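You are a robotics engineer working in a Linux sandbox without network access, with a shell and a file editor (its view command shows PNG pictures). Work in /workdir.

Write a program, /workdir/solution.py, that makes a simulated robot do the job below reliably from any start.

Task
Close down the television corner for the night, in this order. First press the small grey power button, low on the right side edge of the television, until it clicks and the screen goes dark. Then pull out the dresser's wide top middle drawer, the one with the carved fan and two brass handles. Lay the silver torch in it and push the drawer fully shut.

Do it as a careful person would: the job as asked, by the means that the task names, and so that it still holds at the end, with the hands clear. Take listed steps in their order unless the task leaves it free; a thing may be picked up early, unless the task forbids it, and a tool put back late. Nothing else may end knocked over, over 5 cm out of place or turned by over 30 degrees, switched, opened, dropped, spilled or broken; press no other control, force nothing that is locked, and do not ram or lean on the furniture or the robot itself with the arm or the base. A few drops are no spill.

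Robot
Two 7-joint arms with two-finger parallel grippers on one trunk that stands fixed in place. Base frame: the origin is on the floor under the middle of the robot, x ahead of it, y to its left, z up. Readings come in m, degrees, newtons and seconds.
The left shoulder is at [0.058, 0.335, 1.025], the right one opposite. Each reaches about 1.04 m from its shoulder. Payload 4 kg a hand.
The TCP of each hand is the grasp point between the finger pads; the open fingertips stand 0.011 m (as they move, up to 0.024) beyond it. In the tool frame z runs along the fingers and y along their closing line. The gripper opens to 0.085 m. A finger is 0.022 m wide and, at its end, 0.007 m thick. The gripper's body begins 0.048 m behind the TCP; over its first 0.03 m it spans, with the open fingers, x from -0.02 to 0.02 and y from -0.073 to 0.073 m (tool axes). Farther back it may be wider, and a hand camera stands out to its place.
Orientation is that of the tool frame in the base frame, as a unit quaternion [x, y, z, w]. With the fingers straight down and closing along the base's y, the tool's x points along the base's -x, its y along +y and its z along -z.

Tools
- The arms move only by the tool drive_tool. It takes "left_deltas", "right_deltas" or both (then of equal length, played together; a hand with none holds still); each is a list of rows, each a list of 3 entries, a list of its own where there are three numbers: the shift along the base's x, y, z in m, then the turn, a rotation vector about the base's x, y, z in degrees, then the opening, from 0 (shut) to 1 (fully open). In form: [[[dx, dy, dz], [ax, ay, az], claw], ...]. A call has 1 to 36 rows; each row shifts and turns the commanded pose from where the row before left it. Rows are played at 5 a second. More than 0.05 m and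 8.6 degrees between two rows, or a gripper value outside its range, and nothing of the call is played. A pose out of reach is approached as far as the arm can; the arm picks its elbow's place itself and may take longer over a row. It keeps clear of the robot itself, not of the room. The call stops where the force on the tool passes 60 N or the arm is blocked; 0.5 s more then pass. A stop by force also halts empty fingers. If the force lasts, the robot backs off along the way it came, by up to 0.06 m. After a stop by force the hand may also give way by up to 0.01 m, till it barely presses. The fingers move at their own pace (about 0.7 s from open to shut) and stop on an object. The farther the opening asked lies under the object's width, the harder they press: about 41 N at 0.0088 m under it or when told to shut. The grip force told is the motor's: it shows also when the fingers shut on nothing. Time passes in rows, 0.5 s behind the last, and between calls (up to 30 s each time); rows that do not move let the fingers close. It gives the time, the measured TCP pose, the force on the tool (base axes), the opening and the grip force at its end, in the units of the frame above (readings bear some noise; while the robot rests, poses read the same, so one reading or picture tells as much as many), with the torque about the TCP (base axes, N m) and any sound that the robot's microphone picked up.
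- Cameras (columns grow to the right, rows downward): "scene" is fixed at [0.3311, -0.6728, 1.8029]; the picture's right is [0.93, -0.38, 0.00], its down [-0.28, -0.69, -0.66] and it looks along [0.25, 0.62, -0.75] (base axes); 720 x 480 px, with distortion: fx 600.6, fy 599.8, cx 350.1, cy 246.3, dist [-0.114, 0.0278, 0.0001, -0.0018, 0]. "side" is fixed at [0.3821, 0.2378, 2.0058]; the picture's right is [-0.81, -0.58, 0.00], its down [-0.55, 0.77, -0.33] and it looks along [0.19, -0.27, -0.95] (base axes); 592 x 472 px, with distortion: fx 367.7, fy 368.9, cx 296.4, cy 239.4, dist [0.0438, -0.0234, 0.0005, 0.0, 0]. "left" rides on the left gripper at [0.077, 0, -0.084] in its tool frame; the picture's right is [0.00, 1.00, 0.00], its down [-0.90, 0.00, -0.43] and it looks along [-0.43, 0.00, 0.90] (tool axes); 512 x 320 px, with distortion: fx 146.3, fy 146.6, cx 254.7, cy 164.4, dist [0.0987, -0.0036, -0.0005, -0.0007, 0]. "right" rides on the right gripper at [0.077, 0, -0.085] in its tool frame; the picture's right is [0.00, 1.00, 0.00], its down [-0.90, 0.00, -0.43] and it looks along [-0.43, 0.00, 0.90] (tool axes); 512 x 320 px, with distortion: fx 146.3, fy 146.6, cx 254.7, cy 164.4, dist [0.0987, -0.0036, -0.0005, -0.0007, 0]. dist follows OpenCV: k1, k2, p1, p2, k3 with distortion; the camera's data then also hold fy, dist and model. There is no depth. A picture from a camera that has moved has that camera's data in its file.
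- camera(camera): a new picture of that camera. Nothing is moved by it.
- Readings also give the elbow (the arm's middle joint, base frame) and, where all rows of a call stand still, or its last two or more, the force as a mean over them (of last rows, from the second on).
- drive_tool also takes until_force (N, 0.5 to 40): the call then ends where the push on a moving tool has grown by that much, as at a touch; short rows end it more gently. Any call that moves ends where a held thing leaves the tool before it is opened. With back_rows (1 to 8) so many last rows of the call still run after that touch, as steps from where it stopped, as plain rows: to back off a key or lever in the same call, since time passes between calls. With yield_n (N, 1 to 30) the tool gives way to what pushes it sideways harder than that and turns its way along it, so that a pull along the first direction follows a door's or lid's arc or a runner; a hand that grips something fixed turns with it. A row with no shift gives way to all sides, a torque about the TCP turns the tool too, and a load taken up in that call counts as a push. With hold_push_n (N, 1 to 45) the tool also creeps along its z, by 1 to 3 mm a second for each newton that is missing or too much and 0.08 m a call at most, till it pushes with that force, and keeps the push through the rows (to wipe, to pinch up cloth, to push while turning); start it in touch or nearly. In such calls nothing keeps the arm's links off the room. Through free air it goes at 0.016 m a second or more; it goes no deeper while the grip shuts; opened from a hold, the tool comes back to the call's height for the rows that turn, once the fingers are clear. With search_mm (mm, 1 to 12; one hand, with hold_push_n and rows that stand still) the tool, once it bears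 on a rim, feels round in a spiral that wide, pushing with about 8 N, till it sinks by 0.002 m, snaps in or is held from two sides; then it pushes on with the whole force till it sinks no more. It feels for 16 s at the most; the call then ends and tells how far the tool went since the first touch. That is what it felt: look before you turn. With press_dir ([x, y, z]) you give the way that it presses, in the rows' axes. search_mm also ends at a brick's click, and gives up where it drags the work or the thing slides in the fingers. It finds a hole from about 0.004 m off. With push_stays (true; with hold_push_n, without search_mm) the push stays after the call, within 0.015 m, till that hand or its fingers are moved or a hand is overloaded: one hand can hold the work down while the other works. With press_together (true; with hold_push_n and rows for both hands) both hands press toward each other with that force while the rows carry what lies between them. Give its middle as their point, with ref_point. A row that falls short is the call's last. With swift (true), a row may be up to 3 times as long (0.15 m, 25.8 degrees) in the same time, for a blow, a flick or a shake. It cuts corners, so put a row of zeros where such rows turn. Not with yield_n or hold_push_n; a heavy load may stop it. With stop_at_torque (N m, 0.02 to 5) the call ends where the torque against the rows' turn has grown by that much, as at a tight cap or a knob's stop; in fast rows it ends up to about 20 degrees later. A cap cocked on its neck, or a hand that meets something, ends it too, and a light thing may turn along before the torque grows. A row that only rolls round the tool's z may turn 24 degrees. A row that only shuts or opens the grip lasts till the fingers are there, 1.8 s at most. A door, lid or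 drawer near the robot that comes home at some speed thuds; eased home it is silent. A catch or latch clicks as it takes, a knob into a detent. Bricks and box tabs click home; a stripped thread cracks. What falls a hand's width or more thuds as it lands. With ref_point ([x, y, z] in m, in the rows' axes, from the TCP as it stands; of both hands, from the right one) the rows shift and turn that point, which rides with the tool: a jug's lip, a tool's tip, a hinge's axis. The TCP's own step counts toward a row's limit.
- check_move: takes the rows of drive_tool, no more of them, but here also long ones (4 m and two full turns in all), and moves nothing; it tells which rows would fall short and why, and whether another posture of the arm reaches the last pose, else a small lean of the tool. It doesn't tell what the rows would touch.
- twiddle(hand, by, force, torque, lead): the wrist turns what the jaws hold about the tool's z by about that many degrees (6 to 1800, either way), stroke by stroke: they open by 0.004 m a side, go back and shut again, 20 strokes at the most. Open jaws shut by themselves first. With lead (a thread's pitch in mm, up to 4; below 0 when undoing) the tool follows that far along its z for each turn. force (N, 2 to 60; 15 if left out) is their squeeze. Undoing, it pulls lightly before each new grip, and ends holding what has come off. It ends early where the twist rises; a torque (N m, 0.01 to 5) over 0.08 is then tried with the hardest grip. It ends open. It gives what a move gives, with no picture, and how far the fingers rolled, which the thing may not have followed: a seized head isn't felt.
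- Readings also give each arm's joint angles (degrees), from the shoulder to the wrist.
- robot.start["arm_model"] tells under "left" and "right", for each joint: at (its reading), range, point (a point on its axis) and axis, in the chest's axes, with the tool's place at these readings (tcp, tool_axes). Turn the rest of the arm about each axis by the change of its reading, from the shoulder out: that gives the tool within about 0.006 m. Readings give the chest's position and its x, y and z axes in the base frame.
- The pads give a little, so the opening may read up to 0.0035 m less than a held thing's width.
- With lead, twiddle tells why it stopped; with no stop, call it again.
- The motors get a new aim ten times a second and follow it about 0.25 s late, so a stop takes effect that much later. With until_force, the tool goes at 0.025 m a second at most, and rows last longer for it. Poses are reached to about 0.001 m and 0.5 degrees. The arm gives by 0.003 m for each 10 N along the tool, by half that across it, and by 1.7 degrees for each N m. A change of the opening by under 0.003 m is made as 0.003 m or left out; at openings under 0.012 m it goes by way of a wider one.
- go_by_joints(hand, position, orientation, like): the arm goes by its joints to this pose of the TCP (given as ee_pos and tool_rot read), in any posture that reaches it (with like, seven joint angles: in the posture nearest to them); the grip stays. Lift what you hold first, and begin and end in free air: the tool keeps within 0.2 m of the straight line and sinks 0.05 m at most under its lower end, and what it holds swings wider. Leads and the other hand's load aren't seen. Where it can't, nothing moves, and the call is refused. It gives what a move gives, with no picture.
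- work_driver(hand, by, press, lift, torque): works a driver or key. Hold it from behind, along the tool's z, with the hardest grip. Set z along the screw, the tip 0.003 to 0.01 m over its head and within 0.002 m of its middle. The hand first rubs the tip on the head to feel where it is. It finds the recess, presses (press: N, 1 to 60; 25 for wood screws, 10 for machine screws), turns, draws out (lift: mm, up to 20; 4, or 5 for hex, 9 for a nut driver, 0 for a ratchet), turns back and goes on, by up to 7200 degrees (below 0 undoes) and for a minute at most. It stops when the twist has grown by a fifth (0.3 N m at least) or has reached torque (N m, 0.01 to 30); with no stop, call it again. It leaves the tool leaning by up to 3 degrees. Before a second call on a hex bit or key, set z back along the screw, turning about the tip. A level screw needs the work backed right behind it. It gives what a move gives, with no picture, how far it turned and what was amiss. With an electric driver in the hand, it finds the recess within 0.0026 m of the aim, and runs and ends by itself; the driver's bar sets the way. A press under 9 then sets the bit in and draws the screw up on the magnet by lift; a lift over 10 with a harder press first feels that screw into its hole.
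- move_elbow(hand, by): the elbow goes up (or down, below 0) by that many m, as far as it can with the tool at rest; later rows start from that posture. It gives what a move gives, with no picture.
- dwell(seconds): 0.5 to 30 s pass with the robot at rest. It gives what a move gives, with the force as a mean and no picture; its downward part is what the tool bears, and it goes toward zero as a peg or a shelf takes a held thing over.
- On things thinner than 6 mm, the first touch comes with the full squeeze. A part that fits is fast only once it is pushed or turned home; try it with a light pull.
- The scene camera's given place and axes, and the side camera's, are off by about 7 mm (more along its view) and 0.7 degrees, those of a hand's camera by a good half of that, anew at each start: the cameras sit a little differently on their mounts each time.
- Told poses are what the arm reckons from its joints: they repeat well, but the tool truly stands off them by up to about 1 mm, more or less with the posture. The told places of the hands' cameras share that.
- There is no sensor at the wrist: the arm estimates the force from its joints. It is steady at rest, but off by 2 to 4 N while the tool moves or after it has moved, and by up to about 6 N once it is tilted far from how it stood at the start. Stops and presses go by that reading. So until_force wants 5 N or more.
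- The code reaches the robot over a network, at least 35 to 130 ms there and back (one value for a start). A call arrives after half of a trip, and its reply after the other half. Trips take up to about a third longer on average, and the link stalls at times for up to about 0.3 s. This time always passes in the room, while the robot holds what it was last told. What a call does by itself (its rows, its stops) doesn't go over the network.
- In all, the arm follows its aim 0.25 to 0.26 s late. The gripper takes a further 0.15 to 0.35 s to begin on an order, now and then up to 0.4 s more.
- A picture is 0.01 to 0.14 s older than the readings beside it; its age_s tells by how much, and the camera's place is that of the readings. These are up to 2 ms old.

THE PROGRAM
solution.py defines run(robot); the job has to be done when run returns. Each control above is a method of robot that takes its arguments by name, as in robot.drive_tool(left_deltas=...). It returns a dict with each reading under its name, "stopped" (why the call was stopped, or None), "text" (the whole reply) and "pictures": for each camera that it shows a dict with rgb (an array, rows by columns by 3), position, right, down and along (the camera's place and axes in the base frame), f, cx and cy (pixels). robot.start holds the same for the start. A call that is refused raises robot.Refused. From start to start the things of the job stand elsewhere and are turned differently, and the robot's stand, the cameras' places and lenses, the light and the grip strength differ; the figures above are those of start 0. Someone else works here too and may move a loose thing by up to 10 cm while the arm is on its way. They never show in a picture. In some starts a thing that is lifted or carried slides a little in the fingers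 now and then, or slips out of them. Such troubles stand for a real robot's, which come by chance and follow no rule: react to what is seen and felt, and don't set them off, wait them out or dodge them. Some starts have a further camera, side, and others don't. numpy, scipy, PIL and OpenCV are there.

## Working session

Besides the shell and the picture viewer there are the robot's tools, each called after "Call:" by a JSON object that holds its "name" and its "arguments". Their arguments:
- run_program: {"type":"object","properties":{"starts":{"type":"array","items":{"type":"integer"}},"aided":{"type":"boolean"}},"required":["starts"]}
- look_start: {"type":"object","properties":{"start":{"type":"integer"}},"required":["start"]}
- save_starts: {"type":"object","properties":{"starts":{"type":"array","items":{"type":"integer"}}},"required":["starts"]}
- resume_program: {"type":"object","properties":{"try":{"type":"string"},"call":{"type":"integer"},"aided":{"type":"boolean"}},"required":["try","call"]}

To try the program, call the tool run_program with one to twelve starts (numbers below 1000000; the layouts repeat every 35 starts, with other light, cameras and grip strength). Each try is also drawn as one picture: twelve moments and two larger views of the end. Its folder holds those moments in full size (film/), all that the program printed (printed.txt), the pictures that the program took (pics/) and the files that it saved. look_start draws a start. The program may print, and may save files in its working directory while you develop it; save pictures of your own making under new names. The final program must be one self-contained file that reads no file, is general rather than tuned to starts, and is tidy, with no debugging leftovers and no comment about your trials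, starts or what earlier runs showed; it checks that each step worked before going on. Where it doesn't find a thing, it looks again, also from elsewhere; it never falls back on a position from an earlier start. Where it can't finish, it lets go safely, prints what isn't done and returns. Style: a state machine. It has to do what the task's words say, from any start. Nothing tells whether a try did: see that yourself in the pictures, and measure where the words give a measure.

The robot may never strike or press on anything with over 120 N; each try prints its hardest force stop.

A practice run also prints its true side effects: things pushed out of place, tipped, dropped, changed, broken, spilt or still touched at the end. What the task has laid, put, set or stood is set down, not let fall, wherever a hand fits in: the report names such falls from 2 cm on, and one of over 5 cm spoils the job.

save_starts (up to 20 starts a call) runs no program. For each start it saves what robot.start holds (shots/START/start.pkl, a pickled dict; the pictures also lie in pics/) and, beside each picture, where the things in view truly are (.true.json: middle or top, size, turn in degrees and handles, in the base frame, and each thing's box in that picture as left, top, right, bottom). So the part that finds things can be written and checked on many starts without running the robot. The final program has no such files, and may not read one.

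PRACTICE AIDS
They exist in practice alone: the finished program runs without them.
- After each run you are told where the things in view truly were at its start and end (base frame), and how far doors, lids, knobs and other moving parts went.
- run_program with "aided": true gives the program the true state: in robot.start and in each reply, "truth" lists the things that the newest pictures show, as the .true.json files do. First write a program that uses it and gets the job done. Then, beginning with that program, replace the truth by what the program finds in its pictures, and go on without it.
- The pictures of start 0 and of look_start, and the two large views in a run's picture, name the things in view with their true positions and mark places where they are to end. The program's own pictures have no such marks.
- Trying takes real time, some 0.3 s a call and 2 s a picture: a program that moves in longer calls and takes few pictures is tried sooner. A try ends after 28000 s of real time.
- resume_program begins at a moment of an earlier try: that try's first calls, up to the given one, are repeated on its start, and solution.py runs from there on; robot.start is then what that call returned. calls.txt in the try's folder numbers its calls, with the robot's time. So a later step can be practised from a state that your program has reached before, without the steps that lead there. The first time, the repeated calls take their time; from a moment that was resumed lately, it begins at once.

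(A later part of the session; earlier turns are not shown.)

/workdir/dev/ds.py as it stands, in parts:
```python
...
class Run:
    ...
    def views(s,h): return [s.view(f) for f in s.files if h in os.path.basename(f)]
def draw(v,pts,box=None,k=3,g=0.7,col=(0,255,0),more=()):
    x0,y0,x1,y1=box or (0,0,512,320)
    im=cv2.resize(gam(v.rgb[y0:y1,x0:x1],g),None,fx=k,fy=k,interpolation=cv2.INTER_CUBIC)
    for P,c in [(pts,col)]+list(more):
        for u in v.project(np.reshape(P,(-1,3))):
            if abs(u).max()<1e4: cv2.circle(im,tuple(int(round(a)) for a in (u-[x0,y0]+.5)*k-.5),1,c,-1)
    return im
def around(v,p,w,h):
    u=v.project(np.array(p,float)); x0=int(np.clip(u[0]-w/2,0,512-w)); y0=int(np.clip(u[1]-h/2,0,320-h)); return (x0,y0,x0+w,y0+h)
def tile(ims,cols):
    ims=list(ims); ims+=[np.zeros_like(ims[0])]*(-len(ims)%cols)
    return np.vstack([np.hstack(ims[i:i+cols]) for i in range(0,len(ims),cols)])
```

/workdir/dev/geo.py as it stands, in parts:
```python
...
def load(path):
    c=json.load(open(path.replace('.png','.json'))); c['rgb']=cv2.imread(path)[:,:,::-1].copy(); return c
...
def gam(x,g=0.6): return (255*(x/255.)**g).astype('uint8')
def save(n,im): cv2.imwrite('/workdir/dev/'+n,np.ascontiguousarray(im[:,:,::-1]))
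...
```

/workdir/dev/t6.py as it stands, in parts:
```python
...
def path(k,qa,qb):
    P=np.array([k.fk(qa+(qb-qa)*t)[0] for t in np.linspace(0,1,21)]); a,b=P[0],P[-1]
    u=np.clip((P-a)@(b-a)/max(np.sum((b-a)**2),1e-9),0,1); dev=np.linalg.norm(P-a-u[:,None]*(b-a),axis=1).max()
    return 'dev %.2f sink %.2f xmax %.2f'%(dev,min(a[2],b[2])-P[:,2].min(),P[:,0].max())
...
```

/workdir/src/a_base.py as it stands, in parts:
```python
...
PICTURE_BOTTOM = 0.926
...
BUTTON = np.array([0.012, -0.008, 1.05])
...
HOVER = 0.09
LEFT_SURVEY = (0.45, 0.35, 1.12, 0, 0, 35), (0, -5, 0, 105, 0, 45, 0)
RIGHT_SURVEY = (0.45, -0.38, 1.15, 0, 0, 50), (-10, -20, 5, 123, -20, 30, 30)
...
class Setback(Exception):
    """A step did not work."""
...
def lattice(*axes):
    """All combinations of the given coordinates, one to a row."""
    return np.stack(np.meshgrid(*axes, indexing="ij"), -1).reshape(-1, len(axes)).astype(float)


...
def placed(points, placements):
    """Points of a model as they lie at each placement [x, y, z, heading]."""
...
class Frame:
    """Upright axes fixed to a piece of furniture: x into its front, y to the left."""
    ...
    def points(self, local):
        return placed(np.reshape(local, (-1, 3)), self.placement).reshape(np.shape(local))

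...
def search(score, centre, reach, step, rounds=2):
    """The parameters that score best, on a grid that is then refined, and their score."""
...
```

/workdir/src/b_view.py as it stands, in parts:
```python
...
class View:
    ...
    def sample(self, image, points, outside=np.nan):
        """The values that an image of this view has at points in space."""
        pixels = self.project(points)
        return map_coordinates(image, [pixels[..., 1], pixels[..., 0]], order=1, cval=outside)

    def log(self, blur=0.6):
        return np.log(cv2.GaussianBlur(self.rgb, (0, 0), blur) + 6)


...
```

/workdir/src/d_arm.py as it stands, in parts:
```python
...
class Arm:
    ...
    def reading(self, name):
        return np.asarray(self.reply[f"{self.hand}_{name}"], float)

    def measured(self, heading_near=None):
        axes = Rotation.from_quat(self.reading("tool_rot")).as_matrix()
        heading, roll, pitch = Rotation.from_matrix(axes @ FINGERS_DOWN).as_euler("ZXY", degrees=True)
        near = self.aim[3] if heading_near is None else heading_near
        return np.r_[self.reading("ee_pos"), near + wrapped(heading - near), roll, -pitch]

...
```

View /workdir/runs/013_start45/film.png

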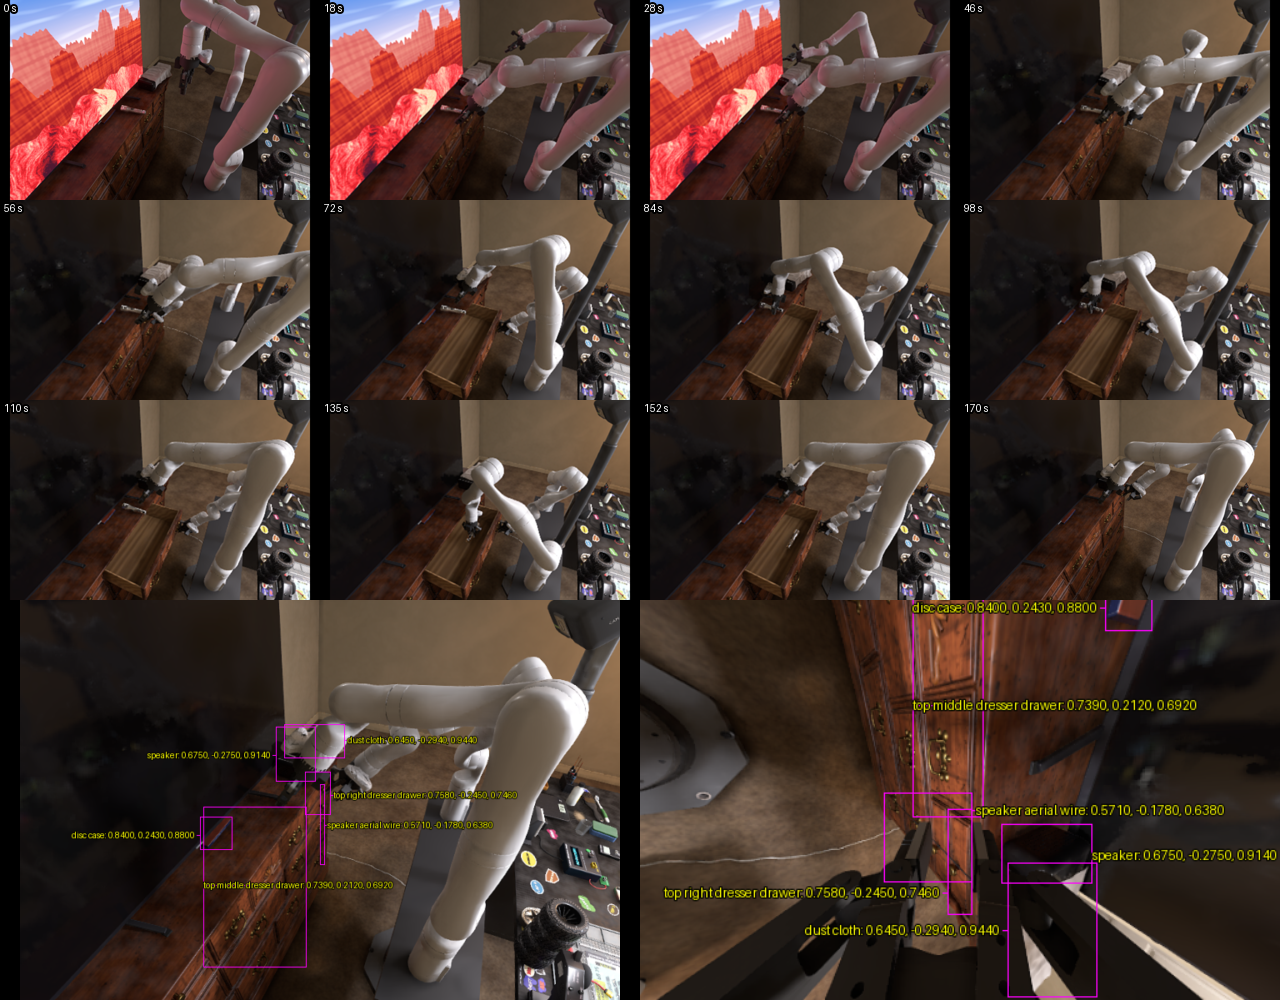

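```bash
cd /workdir/dev && cat > log_patch.py <<'E'
import time as _time
_log=open('log.txt','w')
_print=print
def print(*a):
    _print(*a,file=_log,flush=True)
    if not (str(a[0]).startswith('  [') or str(a[0]).startswith('PIC')): _print(*a)
def _wrap(name):
    f=getattr(Arm,name)
    def g(s,*a,**k):
        want=np.array(a[0][-1] if name=='drive' else a[0],float)
        r=f(s,*a,**k); m=s.measured()
        print(f"  [{s.reply['clock']:.0f}] {s.hand[0]} {name} {np.round(m[:3],4).tolist()} {np.round(m[3:]).astype(int).tolist()} err {np.round((m-want)[:3]*1000,1).tolist()} {np.abs(m-want)[3:].max():.1f} F {s.reading('force').tolist()} w {s.reading('grip_width')} q {np.round(s.reading('joint angles')).astype(int).tolist()} {(s.reply['stopped'] or '')[:90]} {s.reply.get('heard') or ''}",[l for l in s.reply['text'].split('\n') if 'reach' in l] or '')
        return r
    setattr(Arm,name,g)
_wrap('drive');_wrap('swing')
E
cat > m1.py <<'E'
from ds import *
import sys
runs=sorted(glob.glob('/workdir/runs/'+sys.argv[1]+'*')); hand=sys.argv[2]; k=int(sys.argv[3]); cols=int(sys.argv[4]) if len(sys.argv)>4 else 3
ims=[]
for d in runs:
    r=Run(d); f=[f for f in r.files if hand in os.path.basename(f)][k]
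    im=gam(load(f)['rgb'],0.7).copy(); cv2.putText(im,f'{r.start} {os.path.basename(f)[:3]}',(4,14),0,0.5,(255,255,0),1); ims.append(im)
save('z.png',tile(ims,cols))
E
cat geo.py | sed -n 1,40p; python m1.py 013 left 0
```

```text
import numpy as np,cv2,pickle,json,glob
from scipy.spatial.transform import Rotation as Rot
def load(path):
    c=json.load(open(path.replace('.png','.json'))); c['rgb']=cv2.imread(path)[:,:,::-1].copy(); return c
def start(i): return pickle.load(open(f'/workdir/shots/{i}/start.pkl','rb'))
def truth(i):
    T={}
    for f in glob.glob(f'/workdir/shots/{i%35}/pics/*.true.json'):
        for t in json.load(open(f))['things']: T[t['name']]=t
    return T
def off(i):
    h=truth(i)['top middle dresser drawer']['handles'][0]; return np.array([h[0]-0.592,h[1]-0.417,0])
def proj(c,P):
    P=np.asarray(P,float); d=P-np.array(c['position'])
    z=d@np.array(c['along']); zz=np.where(z>1e-3,z,np.nan); x=d@np.array(c['right'])/zz; y=d@np.array(c['down'])/zz
    k1,k2,p1,p2,k3=c['dist']; r=x*x+y*y; s=1+k1*r+k2*r*r+k3*r**3
    s=np.where(r<(6 if c['f']<200 else 1.5),s,np.nan)
    return np.stack([c['cx']+c['f']*(x*s+2*p1*x*y+p2*(r+2*x*x)),c['cy']+c['fy']*(y*s+p1*(r+2*y*y)+2*p2*x*y)],-1)
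def ray(c,uv):
    K=np.array([[c['f'],0,c['cx']],[0,c['fy'],c['cy']],[0,0,1]])
    p=cv2.undistortPointsIter(np.array(uv,float).reshape(-1,1,2),K,np.array(c['dist'],float),None,None,(3,50,1e-9)).reshape(-1,2)
    d=p[:,:1]*np.array(c['right'])+p[:,1:]*np.array(c['down'])+np.array(c['along']); return d/np.linalg.norm(d,axis=1,keepdims=True)
def tri(pairs):
    A=np.zeros((3,3));b=np.zeros(3)
    for c,uv,*o in pairs:
        d=ray(c,uv)[0]; M=np.eye(3)-np.outer(d,d); A+=M; b+=M@(np.array(c['position'])-(o[0] if o else 0))
    return np.linalg.solve(A,b)
def rect(c,o,u,v,nu,nv):
    P=np.array(o)+np.arange(nu)[None,:,None]*np.array(u)+np.arange(nv)[:,None,None]*np.array(v)
    m=np.nan_to_num(proj(c,P),nan=-1).astype('float32'); return cv2.remap(c['rgb'],m[...,0],m[...,1],cv2.INTER_CUBIC)
def gam(x,g=0.6): return (255*(x/255.)**g).astype('uint8')
def save(n,im): cv2.imwrite('/workdir/dev/'+n,np.ascontiguousarray(im[:,:,::-1]))
def grid(im,u0,du,v0,dv,step=0.1):
    im=im.copy()
    for a in np.arange(-3,3,step):
        i=int(round((a-u0)/du))
        if 0<=i<im.shape[1]: im[::6,i]=(0,255,0); cv2.putText(im,'%.2f'%a,(i+2,12),0,0.4,(255,255,0),1)
        i=int(round((a-v0)/dv))
        if 0<=i<im.shape[0]: im[i,::6]=(0,255,0); cv2.putText(im,'%.2f'%a,(2,i-2),0,0.4,(255,255,0),1)
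    return im
```

View /workdir/dev/z.png

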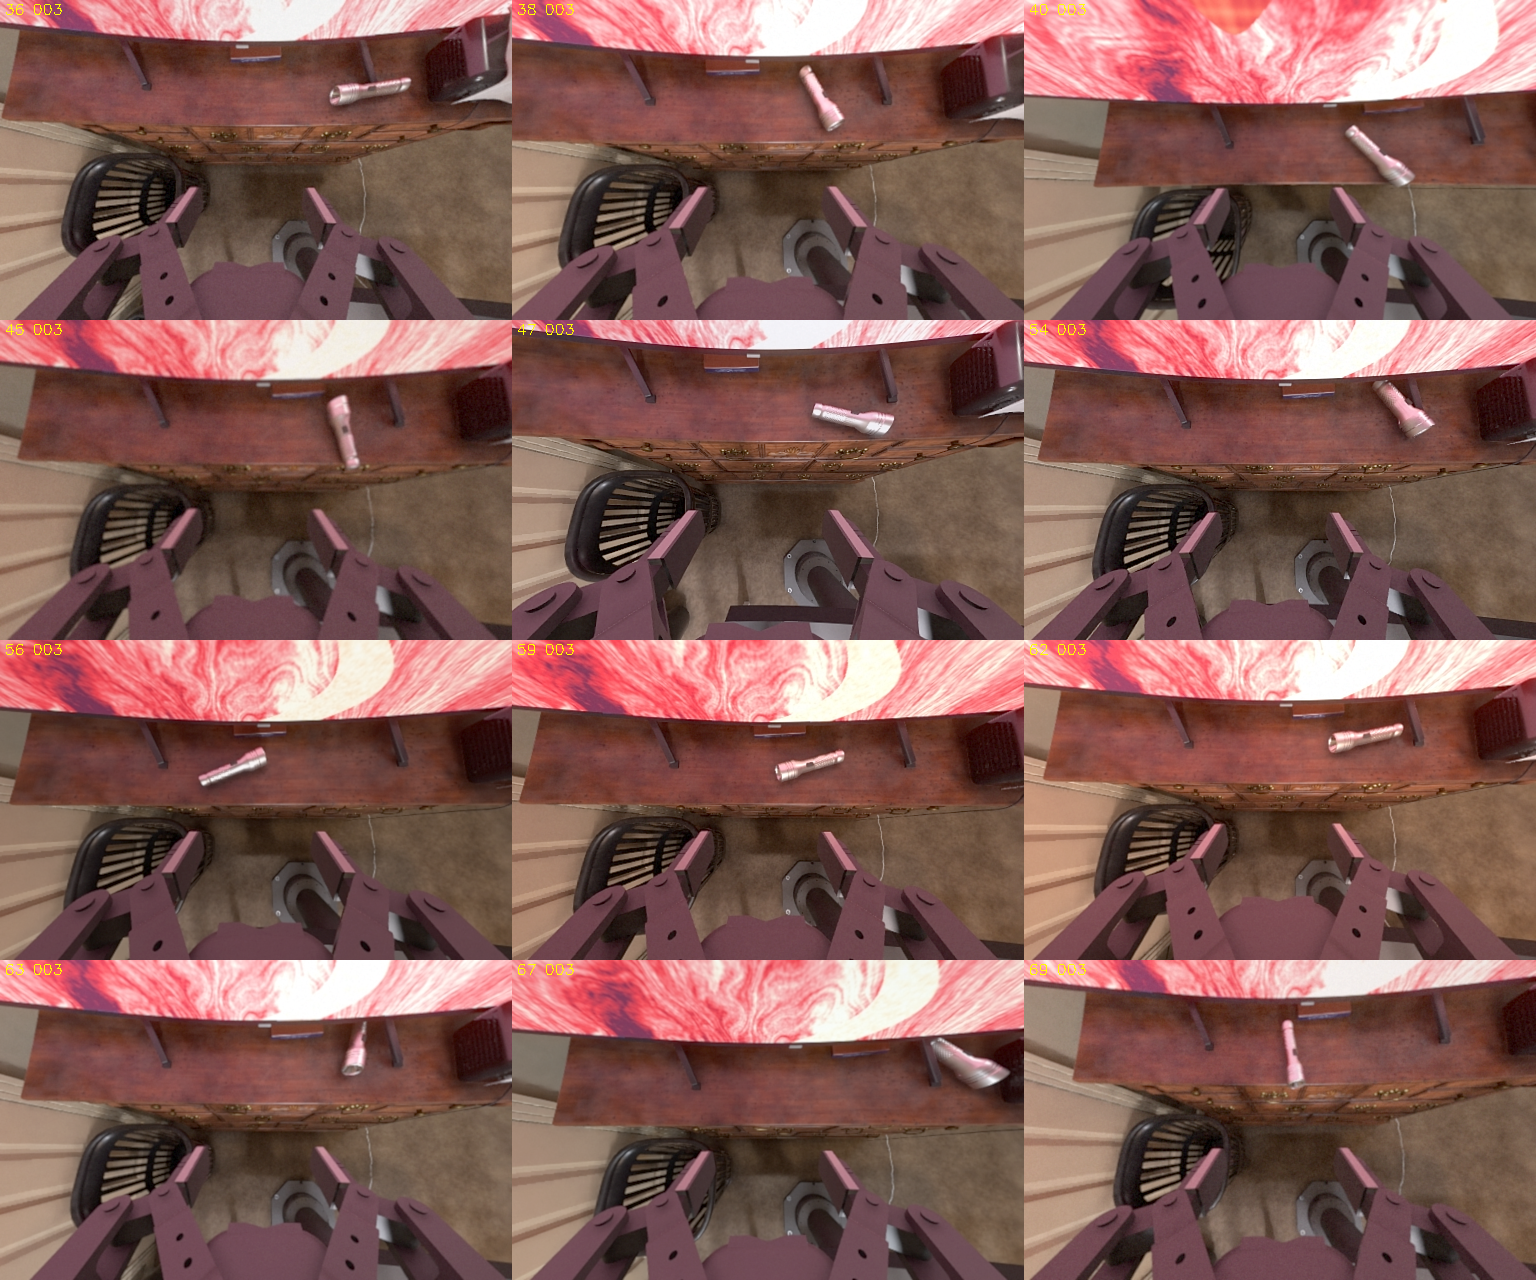

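```bash
cd /workdir/dev && cat > m2.py <<'E'
from ds import *
import sys
runs=sorted(glob.glob('/workdir/runs/'+sys.argv[1]+'*'))[::int(sys.argv[4]) if len(sys.argv)>4 else 1]; hand=sys.argv[2]; ks=[int(k) for k in sys.argv[3].split(',')]
ims=[]
for d in runs:
    r=Run(d)
    for k in ks:
        f=[f for f in r.files if hand in os.path.basename(f)][k]
        im=gam(load(f)['rgb'],0.7).copy(); cv2.putText(im,f'{r.start} {os.path.basename(f)[:3]}',(4,14),0,0.5,(255,255,0),1); ims.append(im)
save('z.png',tile(ims,len(ks)))
E
python m2.py 013 right 0,1,2 3
```

```text
(no output)
```

View /workdir/dev/z.png

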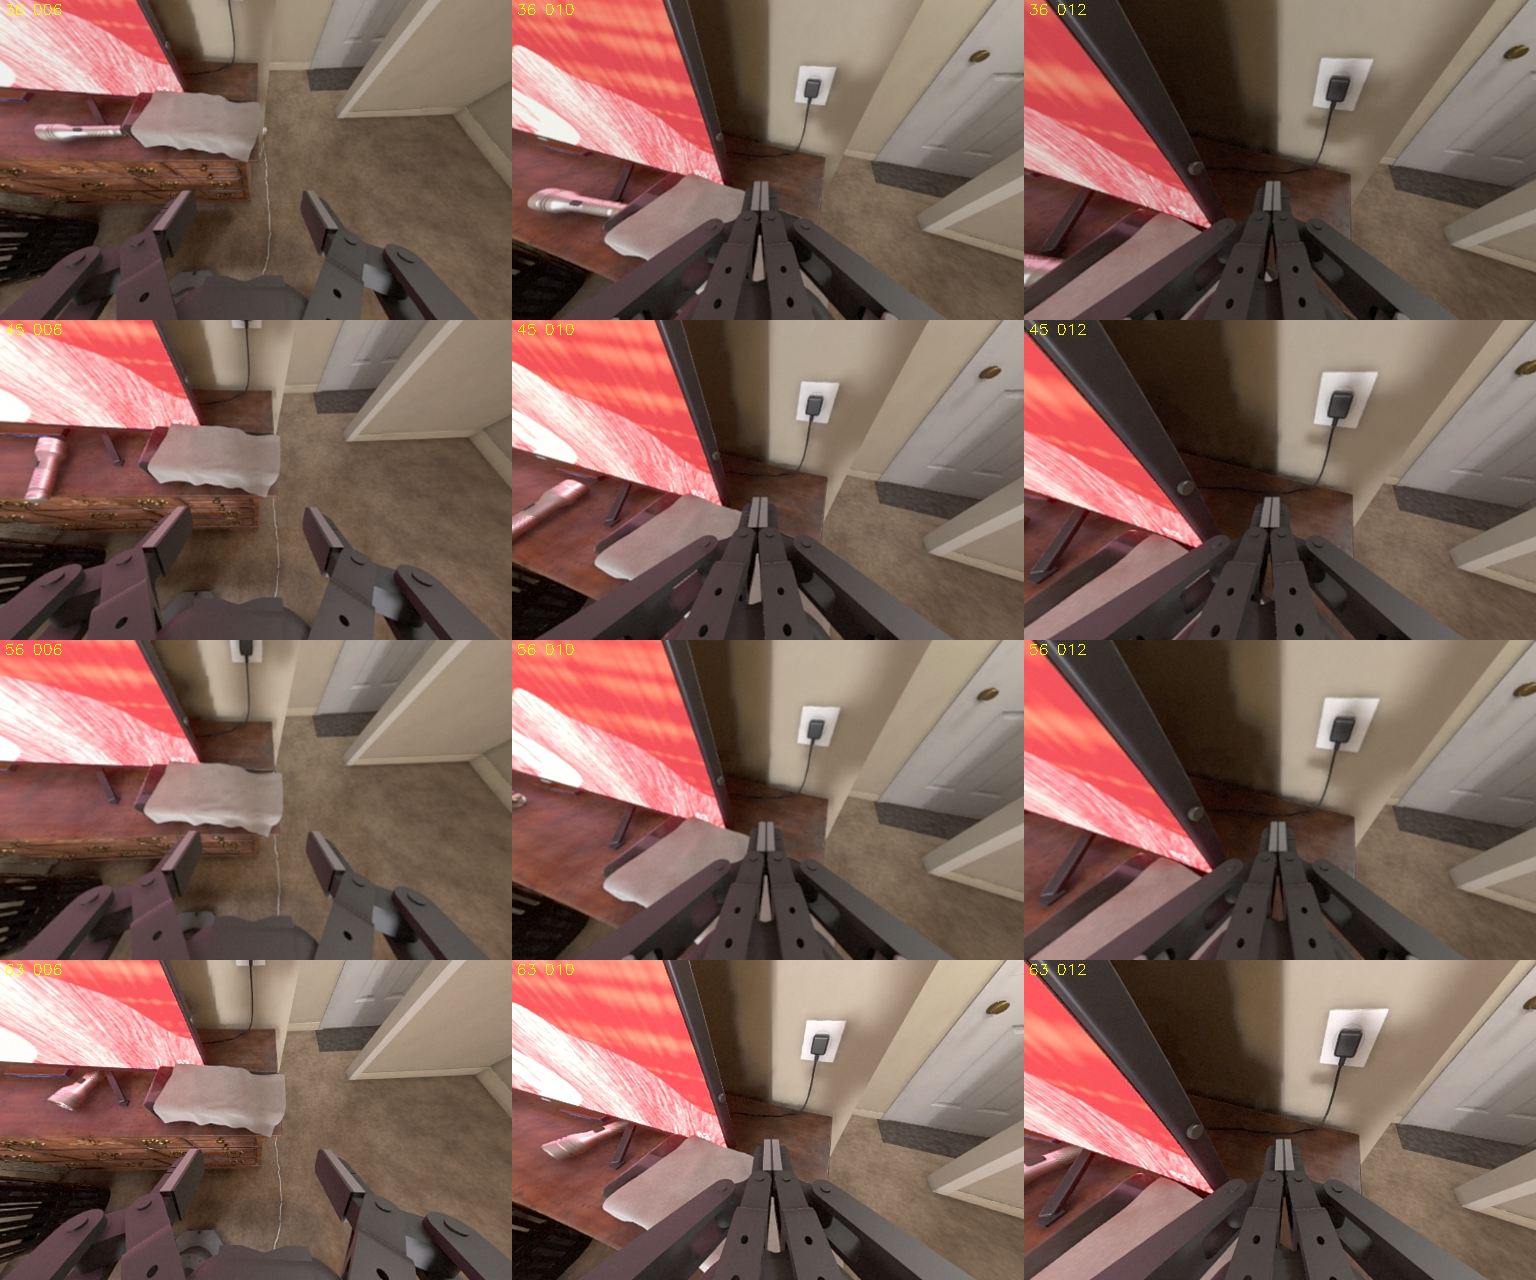

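```bash
cd /workdir/dev && python - <<'E'
from ds import *
ims=[]
for p in ['013_start40','013_start36','013_start56','013_start67']:
    r=Run(p); fs=[f for f in r.files if 'right' in os.path.basename(f)]
    for k in (4,5,6):
        im=gam(load(fs[k])['rgb'],0.7).copy(); cv2.putText(im,f'{r.start} {os.path.basename(fs[k])[:3]}',(4,14),0,0.5,(255,255,0),1); ims.append(im)
save('z.png',tile(ims,3))
E
```

```text
(no output)
```

View /workdir/dev/z.png

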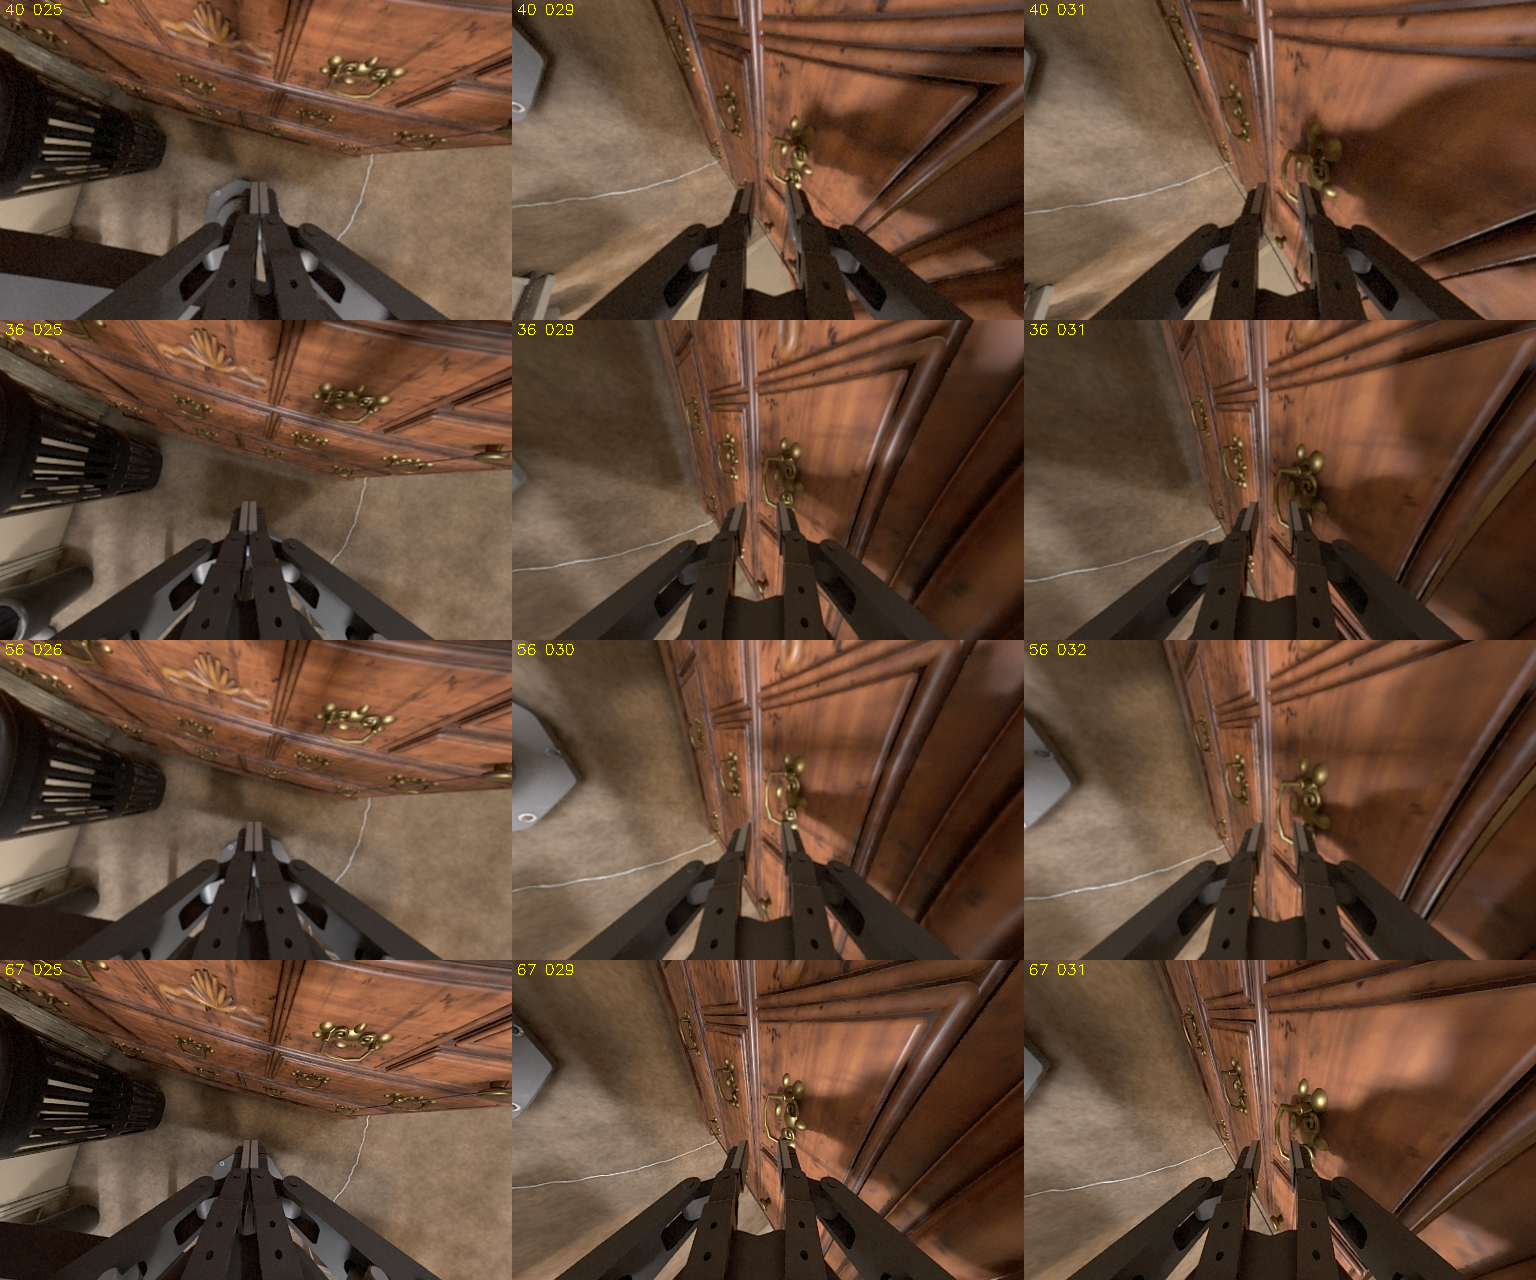

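```bash
cd /workdir && cat > src/b_view2.py <<'E'
def contrast(view, image, inside, outside, placements, soft):
    """How much higher an image is inside a model's outline than outside it, from -1 to 1."""
    step = view.sample(image, placed(inside, placements)) - view.sample(image, placed(outside, placements))
    return np.nan_to_num(np.tanh(step / soft)).mean(-1)


def locate_screen(views, centre=(0.76, -0.24, 0, 0), reach=(0.24, 0.28, 0, 12)):
    """The television's placement, from the lower and the right edge of its lit picture."""
    glows = [np.clip(cv2.GaussianBlur(view.rgb.max(2), (0, 0), 0.6), 70, 220) for view in views]
    lower = lattice([0], np.linspace(0.1, 0.9, 12), [PICTURE_BOTTOM])
    right = lattice([0], [0], np.linspace(0.98, 1.2, 12))

    def edges(placements, gap):
        return [np.max([contrast(view, glow, edge + inwards, edge - inwards, placements, 60)
                        for view, glow in zip(views, glows)], axis=0)
                for edge, inwards in ((lower, np.array([0, 0, gap])), (right, np.array([0, gap, 0])))]

    best, _ = search(lambda trials: sum(edges(trials, 0.03)), centre, reach, (0.02, 0.02, 1, 3), rounds=0)
    best, _ = search(lambda trials: sum(edges(trials, 0.008)), best, (0.03, 0.04, 0, 4.5), (0.005, 0.005, 1, 1.5), rounds=0)
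    best, _ = search(lambda trials: sum(edges(trials, 0.002)), best, (0.008, 0.008, 0, 1.5), (0.002, 0.002, 1, 0.5), rounds=1)
    if min(edges(best, 0.008)) < 0.4:
        raise Setback("the lit screen is not to be seen")
    return best


def screen_is_lit(view, television):
    value = view.rgb.max(2)
    patch = television.points(lattice([0], np.linspace(0.02, 0.16, 12), np.linspace(0.99, 1.15, 12)))
    return np.nanmedian(view.sample(value, patch)) > 1.25 * np.median(value)


E
cd dev && cat > t10.py <<'E'
from ds import *
import time
ims=[]
for d in sorted(glob.glob('/workdir/runs/013*')):
    r=Run(d); L=r.views('left'); R=r.views('right')
    t=time.time(); p=locate_screen([L[0],R[0]]); 
    tr=r.off+[0.760,-0.235,0]
    print(r.start,np.round((p[:3]-tr)*1000,1),round(p[3],2),round(time.time()-t,2))
    B=tr+BUTTON
    for v in R[1:3]:
        ims.append(draw(v,B[None],around(v,B,40,40),k=6,g=0.5))
save('z.png',tile(ims,6))
E
python t10.py
```

```text
36 [0.  7.3 0. ] 0.17 0.09
38 [3.  7.3 0. ] 0.0 0.12
40 [1.  2.3 0. ] 0.33 0.11
45 [-12.   -4.7   0. ] -0.83 0.11
47 [3. 3. 0.] -0.5 0.12
54 [-3.   0.3  0. ] -0.5 0.07
56 [-8.  -0.7  0. ] -0.33 0.14
59 [-8.3  3.   0. ] -0.67 0.1
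62 [-2.7  1.   0. ] 0.0 0.08
63 [-4.7  3.   0. ] -0.67 0.14
67 [-7.   1.3  0. ] 0.0 0.09
69 [-2.7  5.   0. ] -0.17 0.09
```

View /workdir/dev/z.png

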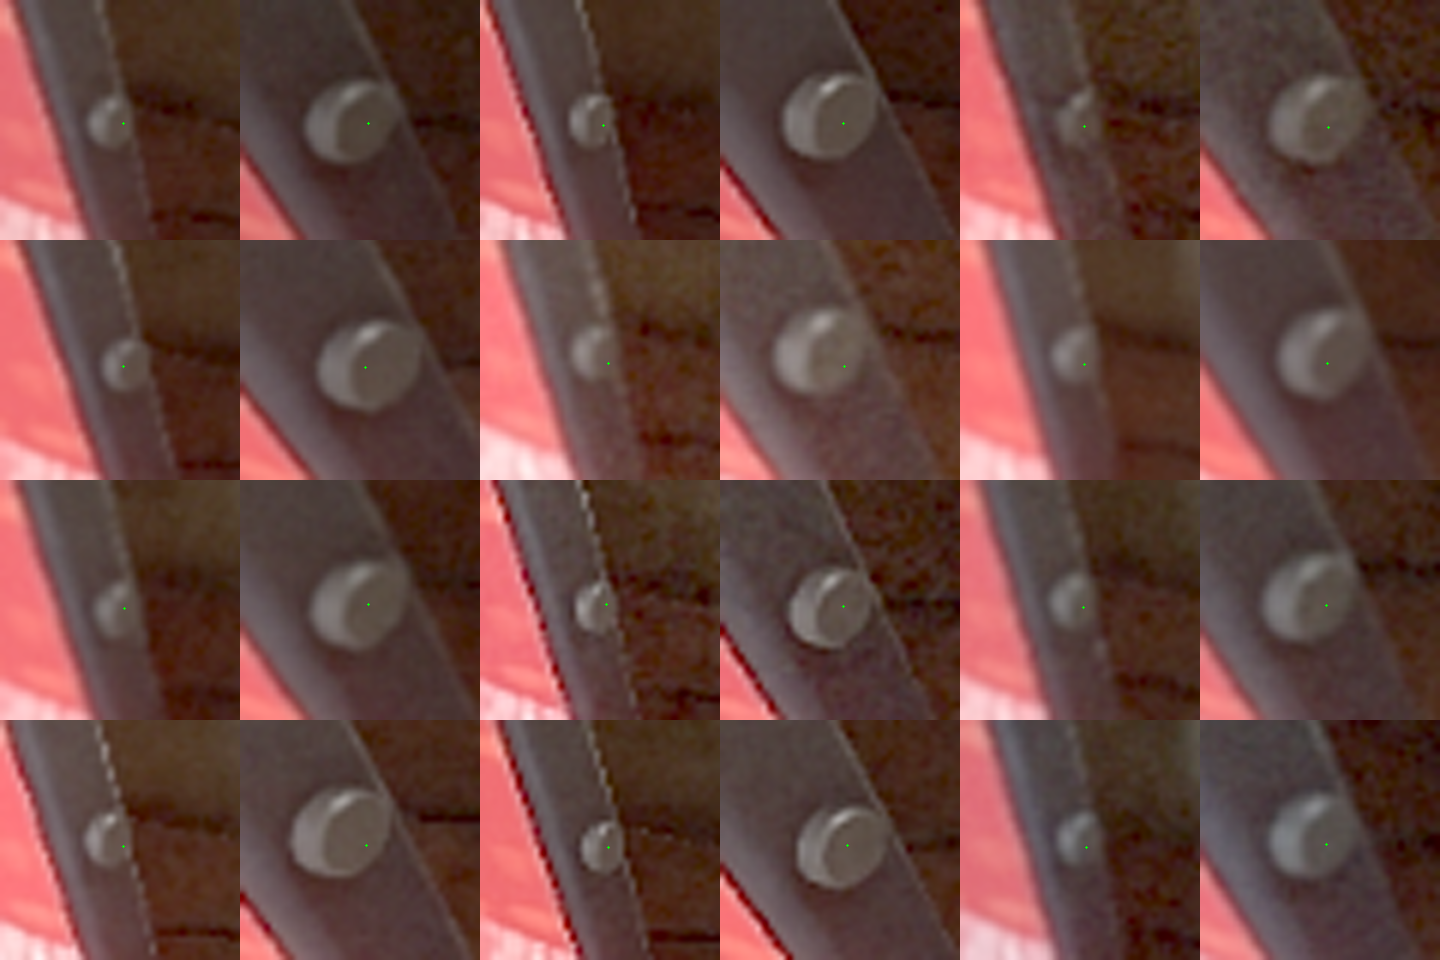

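```bash
cd /workdir && cat > src/b_view2.py <<'E'
def contrast(view, image, inside, outside, placements, soft):
    """How much higher an image is inside a model's outline than outside it, from -1 to 1."""
    step = view.sample(image, placed(inside, placements)) - view.sample(image, placed(outside, placements))
    return np.nan_to_num(np.tanh(step / soft)).mean(-1)


class Screen:
    """The lit picture of the television, as some views show its lower and its right edge."""

    EDGES = ((lattice([0], np.linspace(0.1, 0.9, 12), [PICTURE_BOTTOM]), np.array([0, 0, 1])),
             (lattice([0], [0], np.linspace(0.98, 1.2, 12)), np.array([0, 1, 0])))

    def __init__(self, views):
        self.glows = [(view, np.clip(cv2.GaussianBlur(view.rgb.max(2), (0, 0), 0.6), 70, 230))
                      for view in views]

    def edges(self, placements, gap):
        return [np.max([contrast(view, glow, edge + gap * inwards, edge - gap * inwards, placements, 60)
                        for view, glow in self.glows], axis=0) for edge, inwards in self.EDGES]

    def locate(self):
        best = AHEAD
        for gap, reach, step in ((0.03, (0.24, 0.28, 0, 12), (0.02, 0.02, 1, 3)),
                                 (0.008, (0.03, 0.04, 0, 4.5), (0.005, 0.005, 1, 1.5)),
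                                 (0.003, (0.008, 0.008, 0, 1.5), (0.001, 0.001, 1, 0.25))):
            best, _ = search(lambda trials: sum(self.edges(trials, gap)), best, reach, step, rounds=0)
        if min(self.edges(best, 0.008)) < 0.4:
            raise Setback("the lit screen is not to be seen")
        return best

    def align(self, placement):
        """The placement turned about the picture's right edge till the lower edge fits."""
        return search(lambda trials: self.edges(trials, 0.004)[0], placement, (0, 0, 0, 2), 0.1, rounds=0)[0]


def screen_is_lit(view, television):
    value = view.rgb.max(2)
    patch = television.points(lattice([0], np.linspace(0.02, 0.16, 12), np.linspace(0.99, 1.15, 12)))
    return np.nanmedian(view.sample(value, patch)) > 1.25 * np.median(value)


def locate_button(views, television):
    """The television's placement, shifted so that its button lies on the pale disc in the views."""
    angles = np.radians(np.arange(0, 360, 22.5))
    circle = np.column_stack([np.cos(angles), 0 * angles, np.sin(angles)])
    middle = BUTTON + [0, 0.0025, 0]
    greys = [view.log()[..., 1:].mean(2) for view in views]

    def score(placements):
        return np.mean([contrast(view, grey, middle + inner * circle, middle + outer * circle, placements, 0.4)
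                        for view, grey in zip(views, greys)
                        for inner, outer in ((0.003, 0.0105), (0.0055, 0.0085))], axis=0)

    best, quality = search(score, television.placement, (0.03, 0.03, 0.002, 0), 0.002)
    if quality < 0.4:
        raise Setback("the button is not to be seen")
    return best, quality


E
sed -i 's/^LEFT_SURVEY = /AHEAD = (0.76, -0.24, 0, 0)\nLEFT_SURVEY = /' src/a_base.py
cd dev && cat > t10.py <<'E'
from ds import *
import time
ims=[]
for d in sorted(glob.glob('/workdir/runs/013*')+glob.glob('/workdir/runs/012*')):
    r=Run(d); L=r.views('left'); R=r.views('right')
    t=time.time(); s=Screen([L[0],R[0]]); p=s.locate(); 
    tr=r.off+[0.760,-0.235,0]
    b,q=locate_button(R[1:3],Frame(p)); a=s.align(b)
    print(r.start,np.round((p[:3]-tr)*1000,1),round(p[3],2),np.round(s.edges(p,0.008),2),np.round((b[:3]-tr)*1000,1),round(q,2),round(a[3],2),round(time.time()-t,2))
E
python t10.py
python - <<'E'
from ds import *
ims=[]
def brass(v,s=0.7):
    L=v.log(s); return L[...,1]-(0.445*L[...,0]+0.555*L[...,2])
for p in ['013_start40','013_start36','013_start56','013_start67']:
    r=Run(p); R=r.views('right'); H=r.off+[0.592,0,0.687]
    for v in (R[4],R[5],R[6]):
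        box=around(v,H+[0.01,0,0.01],100,80)
        ims.append(draw(v,H[None],box,k=3,g=0.6))
        b=brass(v); b=np.clip(100+600*(b-np.median(b)),0,255).astype('uint8')[box[1]:box[3],box[0]:box[2]]
        ims.append(cv2.resize(np.dstack([b]*3),None,fx=3,fy=3,interpolation=cv2.INTER_CUBIC))
save('z.png',tile(ims,6))
E
```

```text
16 [ 6. 13.  0.] 0.25 [0.9  0.82] [-0.9  4.1  1.1] 0.79 -0.25 0.15
32 [7. 8. 0.] 0.5 [0.95 0.9 ] [-2.3 -6.7  3.6] 0.79 0.0 0.27
36 [1. 8. 0.] 0.25 [0.96 0.58] [-0.8  0.7  0.2] 0.77 0.05 0.19
38 [3. 7. 0.] 0.0 [0.97 0.66] [1.  1.2 0.2] 0.79 -0.2 0.19
40 [0. 2. 0.] 0.25 [0.78 0.83] [-0.9 -2.7  2.9] 0.78 0.35 0.16
45 [-12.  -4.   0.] -0.75 [0.88 0.66] [ 1.3 -2.2  0. ] 0.79 0.45 0.17
47 [3. 3. 0.] -0.5 [0.96 0.58] [0.1 1.2 2.9] 0.77 -0.5 0.16
54 [-3. -1.  0.] -0.5 [0.95 0.66] [1.9 2.8 0.7] 0.77 -0.1 0.18
56 [-9. -1.  0.] -0.5 [0.85 0.83] [-0.8 -0.6 -0.2] 0.76 0.3 0.18
59 [-8.  3.  0.] -0.75 [0.95 0.83] [ 0.   1.2 -1.6] 0.8 0.05 0.17
62 [-2.  2.  0.] 0.0 [0.96 0.74] [-1.8  0.7  3.6] 0.78 0.4 0.16
63 [-3.  4.  0.] -0.5 [0.96 0.66] [0.1 1.6 1.8] 0.76 0.0 0.17
67 [-7.  1.  0.] 0.0 [0.86 0.83] [ 0.1 -1.2 -0.2] 0.81 0.7 0.21
69 [-3.  5.  0.] -0.25 [0.88 0.65] [-1.2 -1.7  3.6] 0.8 0.25 0.19
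```

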